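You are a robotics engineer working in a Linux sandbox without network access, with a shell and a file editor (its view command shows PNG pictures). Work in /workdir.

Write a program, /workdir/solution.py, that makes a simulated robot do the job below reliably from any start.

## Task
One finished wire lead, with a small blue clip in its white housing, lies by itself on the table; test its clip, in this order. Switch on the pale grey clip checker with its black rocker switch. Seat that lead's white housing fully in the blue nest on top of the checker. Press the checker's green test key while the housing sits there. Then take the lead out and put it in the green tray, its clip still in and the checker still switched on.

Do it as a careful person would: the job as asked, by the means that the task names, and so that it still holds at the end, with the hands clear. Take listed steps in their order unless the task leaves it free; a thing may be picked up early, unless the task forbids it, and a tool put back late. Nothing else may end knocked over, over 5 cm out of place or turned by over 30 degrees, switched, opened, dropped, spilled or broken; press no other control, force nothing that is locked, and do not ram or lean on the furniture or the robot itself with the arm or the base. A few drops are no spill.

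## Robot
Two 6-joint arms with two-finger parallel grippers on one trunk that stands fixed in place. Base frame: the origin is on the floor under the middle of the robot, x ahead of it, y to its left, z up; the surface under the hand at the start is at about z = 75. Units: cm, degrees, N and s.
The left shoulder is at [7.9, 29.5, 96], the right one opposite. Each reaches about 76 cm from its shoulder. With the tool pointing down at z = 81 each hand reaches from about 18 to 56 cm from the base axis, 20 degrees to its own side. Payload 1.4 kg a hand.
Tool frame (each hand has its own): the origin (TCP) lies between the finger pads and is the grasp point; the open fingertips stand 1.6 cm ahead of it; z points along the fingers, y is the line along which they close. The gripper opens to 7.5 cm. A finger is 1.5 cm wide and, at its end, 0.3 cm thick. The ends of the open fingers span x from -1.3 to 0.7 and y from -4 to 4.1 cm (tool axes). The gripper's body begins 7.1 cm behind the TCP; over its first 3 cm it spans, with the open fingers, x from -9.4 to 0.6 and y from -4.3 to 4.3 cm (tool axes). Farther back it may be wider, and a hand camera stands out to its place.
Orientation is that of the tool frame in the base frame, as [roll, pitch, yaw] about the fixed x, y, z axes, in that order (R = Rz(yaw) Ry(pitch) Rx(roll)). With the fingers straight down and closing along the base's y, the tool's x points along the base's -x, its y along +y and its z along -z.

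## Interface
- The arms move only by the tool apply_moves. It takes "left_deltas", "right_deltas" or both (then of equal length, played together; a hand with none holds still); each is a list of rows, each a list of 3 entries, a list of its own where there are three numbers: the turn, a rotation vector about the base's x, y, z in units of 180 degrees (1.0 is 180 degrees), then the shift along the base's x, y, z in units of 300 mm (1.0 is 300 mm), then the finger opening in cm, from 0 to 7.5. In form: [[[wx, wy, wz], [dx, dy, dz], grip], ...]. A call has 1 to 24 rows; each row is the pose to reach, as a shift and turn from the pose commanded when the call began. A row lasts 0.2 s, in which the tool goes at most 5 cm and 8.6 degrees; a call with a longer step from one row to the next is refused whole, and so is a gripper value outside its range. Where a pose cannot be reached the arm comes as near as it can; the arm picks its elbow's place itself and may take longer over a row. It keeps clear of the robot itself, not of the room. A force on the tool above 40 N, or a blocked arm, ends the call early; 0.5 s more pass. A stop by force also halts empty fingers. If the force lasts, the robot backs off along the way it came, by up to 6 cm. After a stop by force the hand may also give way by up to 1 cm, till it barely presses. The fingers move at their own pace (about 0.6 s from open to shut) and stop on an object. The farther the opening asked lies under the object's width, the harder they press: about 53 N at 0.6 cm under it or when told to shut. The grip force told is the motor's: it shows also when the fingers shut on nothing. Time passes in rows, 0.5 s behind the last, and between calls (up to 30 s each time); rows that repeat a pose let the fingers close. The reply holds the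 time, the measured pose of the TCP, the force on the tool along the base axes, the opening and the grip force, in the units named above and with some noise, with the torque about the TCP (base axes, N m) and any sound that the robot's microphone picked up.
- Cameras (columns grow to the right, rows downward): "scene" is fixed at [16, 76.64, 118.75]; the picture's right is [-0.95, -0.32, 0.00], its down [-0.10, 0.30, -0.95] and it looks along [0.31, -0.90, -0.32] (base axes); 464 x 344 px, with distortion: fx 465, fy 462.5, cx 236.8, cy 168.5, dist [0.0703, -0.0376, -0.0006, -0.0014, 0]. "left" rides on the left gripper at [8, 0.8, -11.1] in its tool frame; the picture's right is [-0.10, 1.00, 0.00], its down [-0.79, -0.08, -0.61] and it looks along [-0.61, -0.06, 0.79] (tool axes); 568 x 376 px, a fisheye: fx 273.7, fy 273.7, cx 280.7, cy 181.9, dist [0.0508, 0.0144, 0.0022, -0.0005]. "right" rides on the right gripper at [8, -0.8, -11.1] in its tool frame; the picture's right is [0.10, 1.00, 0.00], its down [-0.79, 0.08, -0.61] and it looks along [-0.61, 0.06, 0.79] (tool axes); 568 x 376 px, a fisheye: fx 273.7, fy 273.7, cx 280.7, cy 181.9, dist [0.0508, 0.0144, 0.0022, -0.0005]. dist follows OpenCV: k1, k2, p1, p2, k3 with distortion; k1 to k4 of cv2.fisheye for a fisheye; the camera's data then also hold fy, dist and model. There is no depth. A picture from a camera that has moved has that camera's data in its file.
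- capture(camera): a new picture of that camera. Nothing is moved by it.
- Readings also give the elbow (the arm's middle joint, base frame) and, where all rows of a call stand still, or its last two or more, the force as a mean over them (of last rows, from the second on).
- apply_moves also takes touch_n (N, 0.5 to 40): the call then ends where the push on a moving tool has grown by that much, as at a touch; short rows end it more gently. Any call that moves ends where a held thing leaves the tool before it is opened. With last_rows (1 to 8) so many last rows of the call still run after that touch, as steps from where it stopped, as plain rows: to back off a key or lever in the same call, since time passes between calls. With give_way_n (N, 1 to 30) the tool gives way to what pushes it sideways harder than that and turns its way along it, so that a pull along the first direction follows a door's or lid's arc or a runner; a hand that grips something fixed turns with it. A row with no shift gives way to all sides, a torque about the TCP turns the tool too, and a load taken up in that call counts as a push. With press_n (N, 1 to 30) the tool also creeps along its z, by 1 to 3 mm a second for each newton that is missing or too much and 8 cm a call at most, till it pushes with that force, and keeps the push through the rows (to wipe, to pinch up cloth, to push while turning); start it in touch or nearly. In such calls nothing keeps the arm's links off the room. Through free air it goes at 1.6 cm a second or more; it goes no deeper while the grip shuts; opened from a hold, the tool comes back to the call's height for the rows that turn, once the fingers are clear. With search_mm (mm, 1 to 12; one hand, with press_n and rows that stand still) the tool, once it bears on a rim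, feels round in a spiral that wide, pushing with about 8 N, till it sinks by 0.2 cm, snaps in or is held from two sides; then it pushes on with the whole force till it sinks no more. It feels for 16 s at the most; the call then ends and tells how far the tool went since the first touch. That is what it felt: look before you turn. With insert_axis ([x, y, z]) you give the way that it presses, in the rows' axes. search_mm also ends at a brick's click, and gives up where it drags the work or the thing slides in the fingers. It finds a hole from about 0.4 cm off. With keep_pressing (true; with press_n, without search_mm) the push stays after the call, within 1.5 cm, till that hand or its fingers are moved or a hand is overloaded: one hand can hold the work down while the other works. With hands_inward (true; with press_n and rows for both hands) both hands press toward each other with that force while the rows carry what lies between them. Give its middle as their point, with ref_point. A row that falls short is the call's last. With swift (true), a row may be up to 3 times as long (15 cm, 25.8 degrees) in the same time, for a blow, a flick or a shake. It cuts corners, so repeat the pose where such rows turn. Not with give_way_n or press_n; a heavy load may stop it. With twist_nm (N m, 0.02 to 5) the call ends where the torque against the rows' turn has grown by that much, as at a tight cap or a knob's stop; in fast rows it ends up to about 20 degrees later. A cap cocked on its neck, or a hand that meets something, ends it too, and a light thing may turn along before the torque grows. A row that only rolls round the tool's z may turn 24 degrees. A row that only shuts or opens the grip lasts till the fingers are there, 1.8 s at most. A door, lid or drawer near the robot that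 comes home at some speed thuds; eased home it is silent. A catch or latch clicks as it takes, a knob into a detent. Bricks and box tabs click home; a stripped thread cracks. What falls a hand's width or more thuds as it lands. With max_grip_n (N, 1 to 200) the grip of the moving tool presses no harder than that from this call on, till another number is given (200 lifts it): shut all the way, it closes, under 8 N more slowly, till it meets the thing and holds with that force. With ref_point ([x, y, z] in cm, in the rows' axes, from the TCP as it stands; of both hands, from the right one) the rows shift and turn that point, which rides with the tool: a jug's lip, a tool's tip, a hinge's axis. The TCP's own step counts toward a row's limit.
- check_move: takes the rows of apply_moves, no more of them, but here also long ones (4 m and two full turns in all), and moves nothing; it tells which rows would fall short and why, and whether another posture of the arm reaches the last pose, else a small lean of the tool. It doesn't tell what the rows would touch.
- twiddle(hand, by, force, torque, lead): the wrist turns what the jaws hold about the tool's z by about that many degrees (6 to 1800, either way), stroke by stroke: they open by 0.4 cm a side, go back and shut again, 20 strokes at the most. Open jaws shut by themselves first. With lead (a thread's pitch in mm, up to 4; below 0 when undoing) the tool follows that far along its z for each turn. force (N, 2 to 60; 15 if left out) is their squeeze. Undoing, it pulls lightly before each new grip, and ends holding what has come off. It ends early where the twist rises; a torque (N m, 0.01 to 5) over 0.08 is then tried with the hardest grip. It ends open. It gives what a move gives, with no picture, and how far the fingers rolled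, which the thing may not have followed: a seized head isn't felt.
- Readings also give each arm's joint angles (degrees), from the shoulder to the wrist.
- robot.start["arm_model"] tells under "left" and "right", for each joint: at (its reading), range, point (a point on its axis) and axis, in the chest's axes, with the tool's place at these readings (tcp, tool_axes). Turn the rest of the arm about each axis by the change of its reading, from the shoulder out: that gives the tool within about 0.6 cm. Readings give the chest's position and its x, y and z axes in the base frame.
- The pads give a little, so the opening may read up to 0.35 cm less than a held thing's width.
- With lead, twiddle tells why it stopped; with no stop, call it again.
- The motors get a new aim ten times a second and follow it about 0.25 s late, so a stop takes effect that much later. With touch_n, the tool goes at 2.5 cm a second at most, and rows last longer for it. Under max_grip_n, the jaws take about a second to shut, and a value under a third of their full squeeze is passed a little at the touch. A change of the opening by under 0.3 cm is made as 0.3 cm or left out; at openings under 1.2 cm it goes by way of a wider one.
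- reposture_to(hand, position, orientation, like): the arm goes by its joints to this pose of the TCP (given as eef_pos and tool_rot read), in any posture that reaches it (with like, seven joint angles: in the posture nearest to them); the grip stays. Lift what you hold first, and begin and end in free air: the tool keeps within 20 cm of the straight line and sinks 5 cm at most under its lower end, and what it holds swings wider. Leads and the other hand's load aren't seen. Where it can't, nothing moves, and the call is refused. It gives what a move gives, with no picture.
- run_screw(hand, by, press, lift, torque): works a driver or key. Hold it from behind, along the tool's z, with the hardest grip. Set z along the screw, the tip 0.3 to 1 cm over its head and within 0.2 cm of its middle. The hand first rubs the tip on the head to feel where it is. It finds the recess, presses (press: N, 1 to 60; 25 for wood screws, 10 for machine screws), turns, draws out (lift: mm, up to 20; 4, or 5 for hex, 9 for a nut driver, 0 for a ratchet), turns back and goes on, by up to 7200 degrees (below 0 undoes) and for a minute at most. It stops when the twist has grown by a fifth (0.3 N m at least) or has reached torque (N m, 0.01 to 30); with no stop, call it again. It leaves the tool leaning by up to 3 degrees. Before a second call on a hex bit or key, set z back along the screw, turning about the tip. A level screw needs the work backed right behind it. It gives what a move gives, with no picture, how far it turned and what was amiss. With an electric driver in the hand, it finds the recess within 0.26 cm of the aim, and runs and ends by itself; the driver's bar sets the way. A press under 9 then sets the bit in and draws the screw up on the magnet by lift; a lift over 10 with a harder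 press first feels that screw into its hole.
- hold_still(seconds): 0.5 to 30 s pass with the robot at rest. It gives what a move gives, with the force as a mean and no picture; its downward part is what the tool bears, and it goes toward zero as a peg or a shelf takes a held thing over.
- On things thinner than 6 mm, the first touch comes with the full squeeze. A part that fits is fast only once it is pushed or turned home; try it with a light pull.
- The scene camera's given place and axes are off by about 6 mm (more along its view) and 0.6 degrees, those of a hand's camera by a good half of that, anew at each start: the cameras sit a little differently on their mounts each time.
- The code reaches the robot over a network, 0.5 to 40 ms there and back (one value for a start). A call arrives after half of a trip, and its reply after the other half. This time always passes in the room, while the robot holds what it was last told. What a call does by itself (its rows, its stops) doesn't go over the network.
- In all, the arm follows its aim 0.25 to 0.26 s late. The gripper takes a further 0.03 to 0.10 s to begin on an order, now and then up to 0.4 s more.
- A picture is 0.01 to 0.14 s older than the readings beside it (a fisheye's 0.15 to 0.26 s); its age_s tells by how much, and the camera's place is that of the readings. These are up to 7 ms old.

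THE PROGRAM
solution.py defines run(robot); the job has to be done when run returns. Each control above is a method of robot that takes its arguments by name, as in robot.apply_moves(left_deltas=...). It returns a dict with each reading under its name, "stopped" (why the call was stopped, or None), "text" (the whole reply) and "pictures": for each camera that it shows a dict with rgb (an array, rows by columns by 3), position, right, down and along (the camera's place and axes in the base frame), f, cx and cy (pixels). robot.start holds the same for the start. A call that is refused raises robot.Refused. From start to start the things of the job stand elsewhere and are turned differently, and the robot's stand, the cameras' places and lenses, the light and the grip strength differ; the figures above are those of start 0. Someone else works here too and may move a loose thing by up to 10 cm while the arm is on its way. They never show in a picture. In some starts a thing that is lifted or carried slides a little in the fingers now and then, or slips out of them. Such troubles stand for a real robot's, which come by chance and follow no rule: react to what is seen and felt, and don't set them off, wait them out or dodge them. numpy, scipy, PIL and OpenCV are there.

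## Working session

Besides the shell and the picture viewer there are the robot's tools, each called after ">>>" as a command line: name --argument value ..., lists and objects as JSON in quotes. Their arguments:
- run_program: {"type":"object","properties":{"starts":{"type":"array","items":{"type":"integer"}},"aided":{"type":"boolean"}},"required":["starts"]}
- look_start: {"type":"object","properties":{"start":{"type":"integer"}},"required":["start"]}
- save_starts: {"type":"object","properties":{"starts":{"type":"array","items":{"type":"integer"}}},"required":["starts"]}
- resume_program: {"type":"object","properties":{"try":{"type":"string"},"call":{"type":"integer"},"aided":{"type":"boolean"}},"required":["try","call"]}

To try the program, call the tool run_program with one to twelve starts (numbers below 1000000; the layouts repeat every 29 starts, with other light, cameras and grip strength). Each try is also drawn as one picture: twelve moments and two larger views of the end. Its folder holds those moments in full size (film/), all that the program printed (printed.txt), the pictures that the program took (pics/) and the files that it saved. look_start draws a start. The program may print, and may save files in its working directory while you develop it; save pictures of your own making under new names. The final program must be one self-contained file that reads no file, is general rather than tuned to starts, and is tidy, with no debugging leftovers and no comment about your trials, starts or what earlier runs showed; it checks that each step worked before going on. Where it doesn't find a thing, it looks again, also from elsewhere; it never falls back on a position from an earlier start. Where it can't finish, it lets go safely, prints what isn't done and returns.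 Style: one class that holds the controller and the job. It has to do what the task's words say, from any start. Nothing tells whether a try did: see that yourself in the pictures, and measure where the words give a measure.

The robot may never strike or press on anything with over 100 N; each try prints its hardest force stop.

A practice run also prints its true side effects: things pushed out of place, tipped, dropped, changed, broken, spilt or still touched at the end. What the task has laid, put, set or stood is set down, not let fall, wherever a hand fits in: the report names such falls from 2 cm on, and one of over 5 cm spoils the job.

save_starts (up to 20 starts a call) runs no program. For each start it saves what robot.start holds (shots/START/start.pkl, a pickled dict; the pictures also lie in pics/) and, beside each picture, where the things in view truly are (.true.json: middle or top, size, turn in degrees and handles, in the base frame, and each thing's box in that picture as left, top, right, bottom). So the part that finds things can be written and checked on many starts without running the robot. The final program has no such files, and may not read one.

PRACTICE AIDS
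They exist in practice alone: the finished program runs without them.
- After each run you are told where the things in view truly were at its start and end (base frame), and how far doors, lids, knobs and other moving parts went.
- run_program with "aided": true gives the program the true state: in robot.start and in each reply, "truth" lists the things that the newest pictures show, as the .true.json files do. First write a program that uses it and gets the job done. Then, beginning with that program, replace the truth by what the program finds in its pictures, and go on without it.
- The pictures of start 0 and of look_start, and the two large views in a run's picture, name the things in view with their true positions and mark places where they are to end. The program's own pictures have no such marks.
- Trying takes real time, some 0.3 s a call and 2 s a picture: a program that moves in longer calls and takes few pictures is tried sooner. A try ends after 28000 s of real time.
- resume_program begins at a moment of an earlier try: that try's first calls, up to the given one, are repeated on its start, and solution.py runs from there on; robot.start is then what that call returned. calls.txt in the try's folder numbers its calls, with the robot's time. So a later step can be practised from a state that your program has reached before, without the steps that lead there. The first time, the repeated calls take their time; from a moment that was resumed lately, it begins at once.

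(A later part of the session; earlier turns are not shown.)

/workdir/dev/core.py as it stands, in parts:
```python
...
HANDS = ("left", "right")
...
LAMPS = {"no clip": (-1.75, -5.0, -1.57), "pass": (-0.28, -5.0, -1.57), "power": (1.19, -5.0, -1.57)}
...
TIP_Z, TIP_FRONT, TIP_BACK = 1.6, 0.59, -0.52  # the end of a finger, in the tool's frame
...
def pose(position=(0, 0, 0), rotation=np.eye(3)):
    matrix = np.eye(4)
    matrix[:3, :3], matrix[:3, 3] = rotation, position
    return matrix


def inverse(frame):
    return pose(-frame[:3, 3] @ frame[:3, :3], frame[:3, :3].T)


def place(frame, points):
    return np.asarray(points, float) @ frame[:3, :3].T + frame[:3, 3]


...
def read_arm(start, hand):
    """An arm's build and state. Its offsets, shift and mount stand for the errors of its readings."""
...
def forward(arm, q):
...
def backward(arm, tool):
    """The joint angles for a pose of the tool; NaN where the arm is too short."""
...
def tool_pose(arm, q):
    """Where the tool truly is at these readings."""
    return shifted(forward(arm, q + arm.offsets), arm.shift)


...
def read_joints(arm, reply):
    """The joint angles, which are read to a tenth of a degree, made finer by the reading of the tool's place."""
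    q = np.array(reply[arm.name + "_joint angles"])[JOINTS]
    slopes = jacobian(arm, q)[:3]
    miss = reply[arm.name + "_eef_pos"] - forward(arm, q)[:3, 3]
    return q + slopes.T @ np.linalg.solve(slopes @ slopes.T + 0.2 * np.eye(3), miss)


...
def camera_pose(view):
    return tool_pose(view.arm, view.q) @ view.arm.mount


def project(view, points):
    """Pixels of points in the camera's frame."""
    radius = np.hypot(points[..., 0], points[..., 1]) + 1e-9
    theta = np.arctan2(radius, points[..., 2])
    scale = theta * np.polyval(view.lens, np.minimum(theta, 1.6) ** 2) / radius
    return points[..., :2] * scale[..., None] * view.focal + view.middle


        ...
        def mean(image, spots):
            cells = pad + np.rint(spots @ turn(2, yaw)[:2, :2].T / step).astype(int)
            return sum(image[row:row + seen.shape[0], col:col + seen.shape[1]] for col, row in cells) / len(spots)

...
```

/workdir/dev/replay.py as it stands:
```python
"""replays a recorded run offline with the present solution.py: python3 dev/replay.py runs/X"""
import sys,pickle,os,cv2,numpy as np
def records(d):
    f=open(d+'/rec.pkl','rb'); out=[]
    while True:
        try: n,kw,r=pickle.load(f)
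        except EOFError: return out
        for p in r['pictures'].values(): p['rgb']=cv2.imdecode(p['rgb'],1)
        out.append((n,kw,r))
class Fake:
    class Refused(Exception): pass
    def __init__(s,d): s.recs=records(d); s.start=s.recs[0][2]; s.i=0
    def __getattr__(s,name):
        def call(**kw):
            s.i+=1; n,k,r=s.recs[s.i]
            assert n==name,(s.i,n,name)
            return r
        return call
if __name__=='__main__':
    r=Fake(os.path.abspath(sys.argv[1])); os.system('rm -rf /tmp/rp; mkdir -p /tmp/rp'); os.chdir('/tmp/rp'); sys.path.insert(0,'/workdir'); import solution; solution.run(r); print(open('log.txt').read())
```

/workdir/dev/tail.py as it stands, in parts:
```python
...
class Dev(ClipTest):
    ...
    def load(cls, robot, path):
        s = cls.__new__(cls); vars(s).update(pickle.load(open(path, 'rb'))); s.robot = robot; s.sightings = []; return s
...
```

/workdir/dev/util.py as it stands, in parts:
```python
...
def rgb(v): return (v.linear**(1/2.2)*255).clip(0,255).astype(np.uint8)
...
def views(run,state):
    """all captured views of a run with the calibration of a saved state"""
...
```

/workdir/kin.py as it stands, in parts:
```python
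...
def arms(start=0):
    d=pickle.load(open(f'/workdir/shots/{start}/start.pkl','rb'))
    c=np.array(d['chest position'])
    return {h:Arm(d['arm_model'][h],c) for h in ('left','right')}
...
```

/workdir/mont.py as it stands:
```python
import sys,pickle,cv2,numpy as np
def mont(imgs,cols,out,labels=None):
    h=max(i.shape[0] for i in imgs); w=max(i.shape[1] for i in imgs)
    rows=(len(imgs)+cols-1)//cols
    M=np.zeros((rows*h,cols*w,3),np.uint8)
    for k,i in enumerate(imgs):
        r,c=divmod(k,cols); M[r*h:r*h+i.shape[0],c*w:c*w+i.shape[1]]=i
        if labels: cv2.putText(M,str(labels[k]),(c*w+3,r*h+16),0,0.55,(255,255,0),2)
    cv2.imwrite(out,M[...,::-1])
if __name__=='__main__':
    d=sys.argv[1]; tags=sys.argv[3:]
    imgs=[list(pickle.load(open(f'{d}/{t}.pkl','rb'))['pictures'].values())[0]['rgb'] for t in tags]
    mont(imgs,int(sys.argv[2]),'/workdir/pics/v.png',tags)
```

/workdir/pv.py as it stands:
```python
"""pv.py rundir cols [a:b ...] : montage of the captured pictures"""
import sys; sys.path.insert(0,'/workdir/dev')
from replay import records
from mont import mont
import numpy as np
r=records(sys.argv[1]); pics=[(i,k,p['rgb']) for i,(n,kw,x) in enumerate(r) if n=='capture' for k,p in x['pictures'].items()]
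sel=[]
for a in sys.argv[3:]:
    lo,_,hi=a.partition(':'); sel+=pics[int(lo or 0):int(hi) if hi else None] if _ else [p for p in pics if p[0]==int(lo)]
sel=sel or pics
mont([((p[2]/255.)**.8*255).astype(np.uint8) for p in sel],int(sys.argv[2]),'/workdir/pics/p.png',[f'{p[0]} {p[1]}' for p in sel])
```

```bash
cd /workdir && cat runs/016_start17/log.txt; python3 pv.py runs/016_start17 3 1 0:2 3 9:11 12 18:
```

```text
[5 251s f0] released ([57.7, -0.3, 80.6], -89.0, 0, None)
[7 253s f0] back ([57.7, -0.3, 80.6], -89.0, 0, None)
[20 262s f1] 0 [ 0.03 -0.18 -0.05] [-2.5, 1.6, 3.2] ([54.0, 0.3, 79.1], None, None, 12.0) []
[22 264s f1] 1 [ 0.06 -0.08 -0.04] [-0.4, -0.2, 1.7] ([54.0, 0.3, 79.1], None, None, 12.0) []
[24 265s f1] 2 [ 0.04 -0.1  -0.08] [1.5, -1.6, 3.8] ([54.0, 0.3, 79.1], None, None, 12.0) []
[26 266s f1] 3 [ 0.03 -0.16 -0.1 ] [0.4, -0.8, 3.0] ([54.0, 0.3, 79.1], None, None, 12.0) []
[28 267s f1] 4 [-0.04 -0.16 -0.15] [-1.4, 0.1, 4.1] ([54.0, 0.3, 79.1], None, None, 12.0) []
[30 268s f1] 6 [-0.12 -0.34 -0.25] [-0.9, -0.5, 5.7] ([54.0, 0.3, 79.1], None, None, 12.0) []
[32 270s f1] 8 [-0.27 -0.51 -0.31] [0.1, -1.6, 6.4] ([54.0, 0.3, 79.1], None, None, 12.0) []
[34 272s f2] ([54.0, 0.3, 79.1], None, None, 12.0)
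[40 276s f3] 0 [ 0.24 -0.1   0.07] [-0.7, 0.3, 1.9] ([53.9, -3.5, 79.4], None, None, -0.0) []
[42 277s f3] 1 [ 0.03 -0.12 -0.06] [-0.7, 0.6, 1.9] ([53.9, -3.5, 79.3], None, None, 0.1) []
[44 278s f3] 2 [-0.05  0.1  -0.16] [-2.1, 2.1, 3.2] ([53.9, -3.5, 79.2], None, None, 0.22) []
[46 280s f3] 3 [-0.17 -0.   -0.28] [0.3, -0.8, 4.0] ([53.9, -3.5, 79.2], None, None, 0.27) []
[48 281s f3] 4 [-0.17  0.19 -0.35] [-3.8, 3.0, 4.4] ([53.9, -3.5, 79.1], None, None, 0.3) []
[50 282s f3] 6 [-0.21  0.12 -0.42] [-0.2, -1.1, 5.9] ([53.9, -3.5, 79.1], None, None, 0.3) []
[52 283s f3] 8 [-0.24  0.2  -0.45] [-2.3, 1.8, 6.5] ([53.9, -3.5, 79.1], None, None, 0.3) []
[54 286s f4] ([53.9, -3.5, 79.4], None, None, -0.0)
[54 286s f4] SAVED tested
real time 132
```

```bash
cd /workdir && python3 pv.py runs/016_start17 3 0:4 9:13 17: ; cat > dev/t_b.py <<'EOF'
from util import *
recs=records('/workdir/runs/016_start17'); st=pickle.load(open('/workdir/dev/st17_home.pkl','rb')); L=st['arms'][0]
for i,(n,kw,r) in enumerate(recs[:22]):
    t={x['name']:x for x in r.get('truth') or []}
    if 'left_eef_pos' in r: print(i,n,len(kw.get('left_deltas',[])),place(inverse(st['nest'])@tool_pose(L,read_joints(L,r)),(TIP_FRONT,0,TIP_Z)),r['left_ft_force'],r['left_gripper_width'],r['stopped'])
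    else: print(i,n,[t.get(k,{}).get('centre') for k in ('checker power switch','clip checker')],t.get('checker power switch',{}).get('now'))
EOF
cd dev; python3 t_b.py
```

```text
0 start 0 [ 0.06 -0.21  0.04] [2.6, -2.3, 1.6] 0.98 None
1 apply_moves 0 [ 0.05 -0.21  0.03] [1.1, -1.3, 1.1] 0.98 None
2 apply_moves 0 [ 0.05 -0.21  0.02] [2.4, -2.0, 1.5] 0.98 None
3 apply_moves 2 [ 0.13 -0.14  0.13] [4.7, -3.1, 0.2] 0.98 None
4 apply_moves 3 [ 0.09 -0.18  0.09] [-1.4, 1.0, -0.5] 2.58 None
5 capture [[53.8, 0.3, 79.1], [56.5, -3.5, 77.8]] -12.0
6 apply_moves 6 [-6.5  -0.27  4.32] [7.4, -5.6, -2.6] 2.58 None
7 capture [[53.8, 0.3, 79.1], [56.5, -3.5, 77.8]] -12.0
8 apply_moves 3 [-6.63 -0.07  4.15] [3.2, -1.6, -1.5] 0.0 None
9 apply_moves 3 [-6.33  0.12 -0.41] [-5.4, 4.2, 2.5] 0.0 None
10 capture [[53.8, 0.3, 79.1], [56.5, -3.5, 77.8]] -12.0
11 apply_moves 1 [-4.61  0.1  -1.3 ] [-11.3, 6.8, 4.2] 0.0 None
12 apply_moves 1 [-4.57  0.07 -1.27] [-7.2, 3.5, 1.7] 0.0 None
13 apply_moves 1 [-4.26  0.1  -1.04] [-4.6, 2.2, 0.5] 0.0 None
14 apply_moves 1 [-4.06 -0.01 -0.85] [-2.9, 1.5, 0.2] 0.0 None
15 apply_moves 1 [-4.   -0.04 -0.84] [-3.0, 2.6, 0.6] 0.0 None
16 apply_moves 1 [-4.01  0.02 -0.82] [-1.6, 2.1, 0.0] 0.0 None
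17 apply_moves 1 [-4.05 -0.12 -0.81] [-5.2, 4.5, 0.3] 0.0 None
18 apply_moves 1 [-3.93  0.01 -0.76] [-0.3, -0.1, 0.4] 0.0 None
19 apply_moves 3 [-3.87 -0.24 -1.26] [-2.5, 1.6, 3.2] 0.0 None
20 capture [[54.0, 0.3, 79.1], [56.6, -3.5, 77.8]] 12.0
21 apply_moves 3 [-3.84 -0.15 -1.26] [-0.4, -0.2, 1.7] 0.0 None
```

View /workdir/pics/p.png

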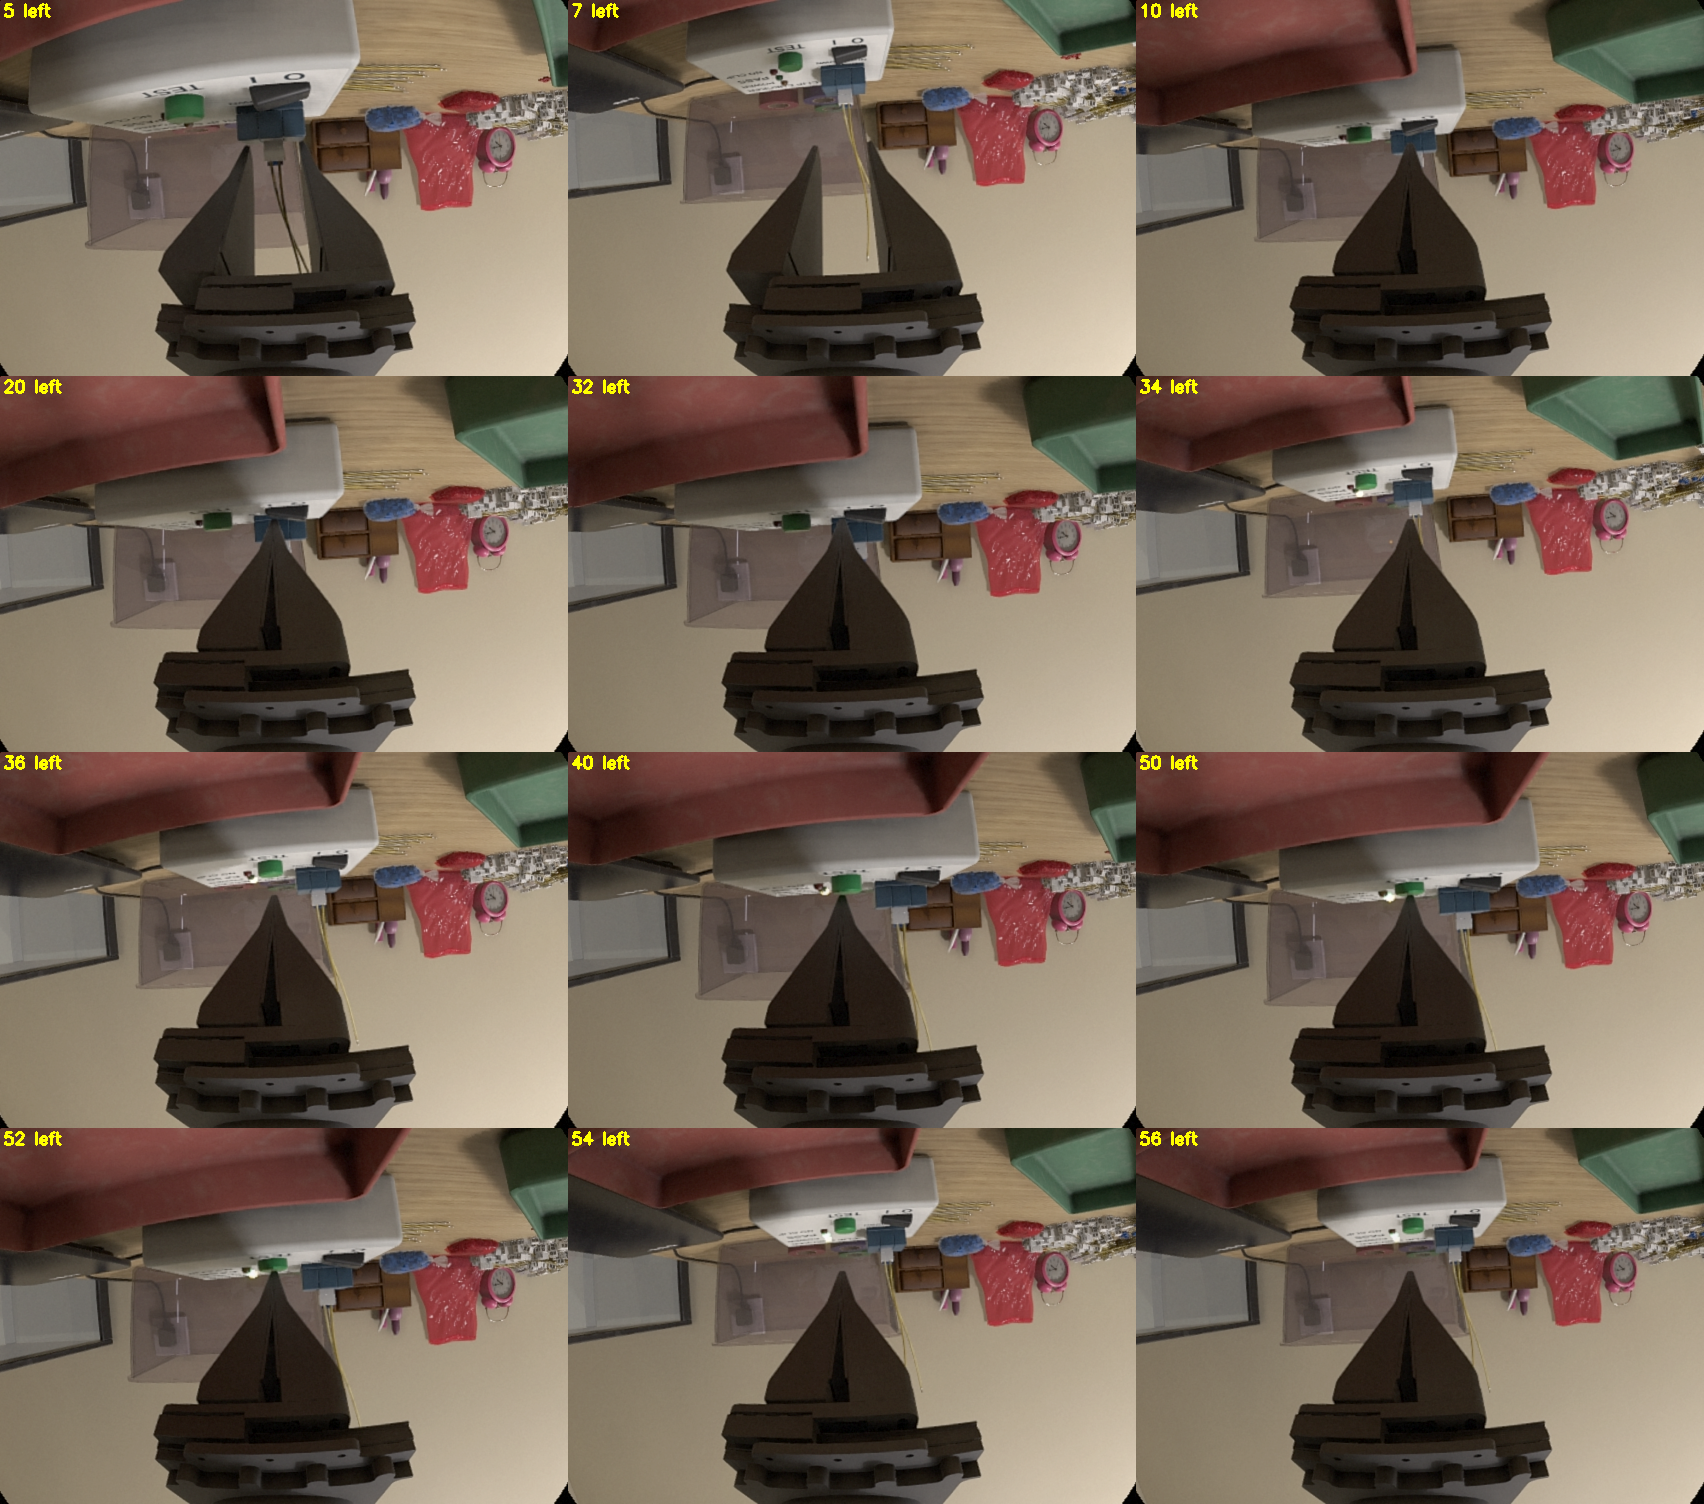

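```bash
cd /workdir
cat > dev/t_lead.py <<'EOF'
from util import *
import matplotlib; matplotlib.use('Agg'); import matplotlib.pyplot as plt
EOF
python3 dev/t_lead.py; cat plot.py; ls runs/*/rec.pkl; cat > dev/t_lead.py <<'EOF'
from util import *
def leads(run,state=None):
    recs=records('/workdir/'+run); st=recs[0][2]
    if state: arms={a.name:a for a in pickle.load(open(state,'rb'))['arms']}; T={h:forward(a,a.aim) for h,a in arms.items()}
    else: arms={h:read_arm(st,h) for h in HANDS}; T={h:forward(a,a.q) for h,a in arms.items()}
    q={h:read_joints(arms[h],st) for h in HANDS}; D=[]
    for i,(n,kw,r) in enumerate(recs[1:]):
        if n!='apply_moves': continue
        for h in HANDS:
            rows=kw.get(h+'_deltas')
            if not rows: continue
            a=arms[h]
            aims=[backward(a,pose(T[h][:3,3]+np.array(d)*30,Rotation.from_rotvec(np.array(w)*np.pi).as_matrix()@T[h][:3,:3])) for w,d,g in rows]
            T[h]=forward(a,aims[-1]); new=read_joints(a,r)
            D.append(dict(i=i+1,h=h,n=len(rows),lead=aims[-1]-new,move=new-q[h],q=new,speed=(aims[-1]-aims[max(-3,-len(aims))])/2,reach=np.linalg.norm(forward(a,new)[:2,3]-a.base[:2])))
            q[h]=new
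    return D
if __name__=='__main__':
  for run,state in (('runs/008_start17',None),('runs/010_start17','/workdir/dev/st17_survey.pkl'),('runs/011_start17','/workdir/dev/st17_handed.pkl'),('runs/007_start46',None)):
    try: D=leads(run,state)
    except Exception as e: print(run,e); continue
    for h in HANDS:
        print(run,h)
        for k in range(6):
            o=[]
            for sg in (-1,1):
                x=[d['lead'][k] for d in D if d['h']==h and d['n']<24 and sg*d['move'][k]>0.1 and sg*d['speed'][k]>=0]
                o.append(f'{np.mean(x):5.2f}+-{np.std(x):.2f} ({len(x)})' if x else '-')
            print('   ',k,*o)
EOF
cd dev; python3 t_lead.py
```

```text
import numpy as np,cv2
def plot(panels,out,w=600,h=260,cols=3):
    from mont import mont
    ims=[]
    for title,series in panels:
        im=np.full((h,w,3),255,np.uint8); al=np.concatenate([np.asarray(s[1],float) for s in series]); ax=np.concatenate([np.asarray(s[0],float) for s in series])
        lo,hi=al.min(),al.max()+1e-9; x0,x1=ax.min(),ax.max()+1e-9
        for s,c in zip(series,[(255,0,0),(0,0,255),(0,150,0),(0,0,0),(200,0,200),(0,170,170)]):
            p=np.c_[40+(np.asarray(s[0])-x0)/(x1-x0)*(w-50),h-15-(np.asarray(s[1])-lo)/(hi-lo)*(h-35)].astype(np.int32)
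            cv2.polylines(im,[p],False,c,1,cv2.LINE_AA); [cv2.circle(im,tuple(q),2,c,-1) for q in p]
        for v in np.linspace(lo,hi,5): cv2.putText(im,f'{v:.2f}',(0,int(h-15-(v-lo)/(hi-lo)*(h-35))+4),0,0.38,(0,0,0),1)
        cv2.putText(im,f'{title}  x:{x0:.1f}..{x1:.1f}',(60,14),0,0.5,(0,0,0),1); ims.append(im)
    mont(ims,cols,out)
runs/008_start17/rec.pkl
runs/009_start17/rec.pkl
runs/010_start17/rec.pkl
runs/011_start17/rec.pkl
runs/012_start17/rec.pkl
runs/013_start17/rec.pkl
runs/014_start17/rec.pkl
runs/015_start17/rec.pkl
runs/016_start17/rec.pkl
runs/008_start17 left
    0 -0.16+-0.14 (6)  0.23+-0.17 (4)
    1 -0.48+-0.05 (4)  0.38+-0.19 (5)
    2 -0.32+-0.27 (6)  0.30+-0.08 (4)
    3 -0.35+-0.27 (5)  0.36+-0.19 (5)
    4 -0.27+-0.14 (5)  0.37+-0.34 (5)
    5 -0.32+-0.18 (5)  0.30+-0.24 (5)
runs/008_start17 right
    0 -0.19+-0.11 (8)  0.08+-0.14 (8)
    1 -0.44+-0.16 (6)  0.65+-0.30 (8)
    2 -0.61+-0.32 (8)  0.13+-0.18 (6)
    3 -0.20+-0.17 (6)  0.26+-0.22 (8)
    4 -0.28+-0.15 (7)  0.23+-0.13 (8)
    5 -0.31+-0.28 (6)  0.24+-0.19 (9)
runs/010_start17 left
    0 -0.12+-0.04 (2)  0.07+-0.15 (6)
    1 -0.42+-0.44 (5)  0.51+-0.11 (6)
    2 -0.50+-0.14 (3)  0.23+-0.18 (2)
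    3 -0.02+-0.21 (6) -0.13+-0.44 (7)
    4 -0.20+-0.16 (7)  0.06+-0.28 (6)
    5 -0.32+-0.27 (6) -0.06+-0.06 (3)
runs/010_start17 right
    0 -0.22+-0.14 (4) -0.06+-0.03 (2)
    1 -0.81+-0.14 (3)  0.76+-0.26 (5)
    2 -0.47+-0.24 (5)  0.59+-0.21 (2)
    3 -1.40+-0.70 (4)  0.16+-0.13 (6)
    4 -0.35+-0.10 (2)  0.18+-0.16 (3)
    5 -0.17+-0.24 (4)  0.18+-0.22 (4)
runs/011_start17 left
    0 -0.01+-0.07 (3)  0.22+-0.12 (5)
    1 -0.58+-0.28 (2)  0.91+-0.34 (7)
    2 -0.83+-0.33 (6) -0.21+-0.44 (4)
    3 -0.31+-0.36 (6)  0.63+-0.46 (6)
    4  0.03+-0.00 (1)  0.52+-0.20 (5)
    5 -0.04+-0.26 (2)  0.63+-0.33 (5)
runs/011_start17 right
    0 -0.21+-0.00 (1)  0.23+-0.00 (1)
    1 -0.38+-0.00 (1)  1.06+-0.27 (2)
    2 -1.60+-0.00 (1)  0.32+-0.18 (2)
    3 -0.38+-0.25 (2) -0.04+-0.00 (1)
    4 -  0.35+-0.01 (2)
    5 -0.42+-0.00 (1)  0.32+-0.00 (1)
runs/007_start46 [Errno 2] No such file or directory: '/workdir/runs/007_start46/rec.pkl'Traceback (most recent call last):
  File "/workdir/dev/t_lead.py", line 2, in <module>
    import matplotlib; matplotlib.use('Agg'); import matplotlib.pyplot as plt
    ^^^^^^^^^^^^^^^^^
ModuleNotFoundError: No module named 'matplotlib'
```

```bash
cd /workdir && cat > dev/t_c.py <<'EOF'
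from util import *
st,V=views('/workdir/runs/016_start17','/workdir/runs/016_start17/state_tested.pkl')
ims=[]
for i in (7,34,36,40,42,44,46,52,54,56):
    v=V[i]; p=project(v,place(inverse(camera_pose(v))@st['checker'],LAMPS['pass'])).astype(int)
    ims.append(cv2.resize(rgb(v)[p[1]-20:p[1]+20,p[0]-25:p[0]+25],None,fx=6,fy=6,interpolation=cv2.INTER_CUBIC))
mont(ims,5,'/workdir/pics/p.png',[str(i) for i in (7,34,36,40,42,44,46,52,54,56)])
EOF
cd dev; python3 t_c.py
```

```text
(no output)
```

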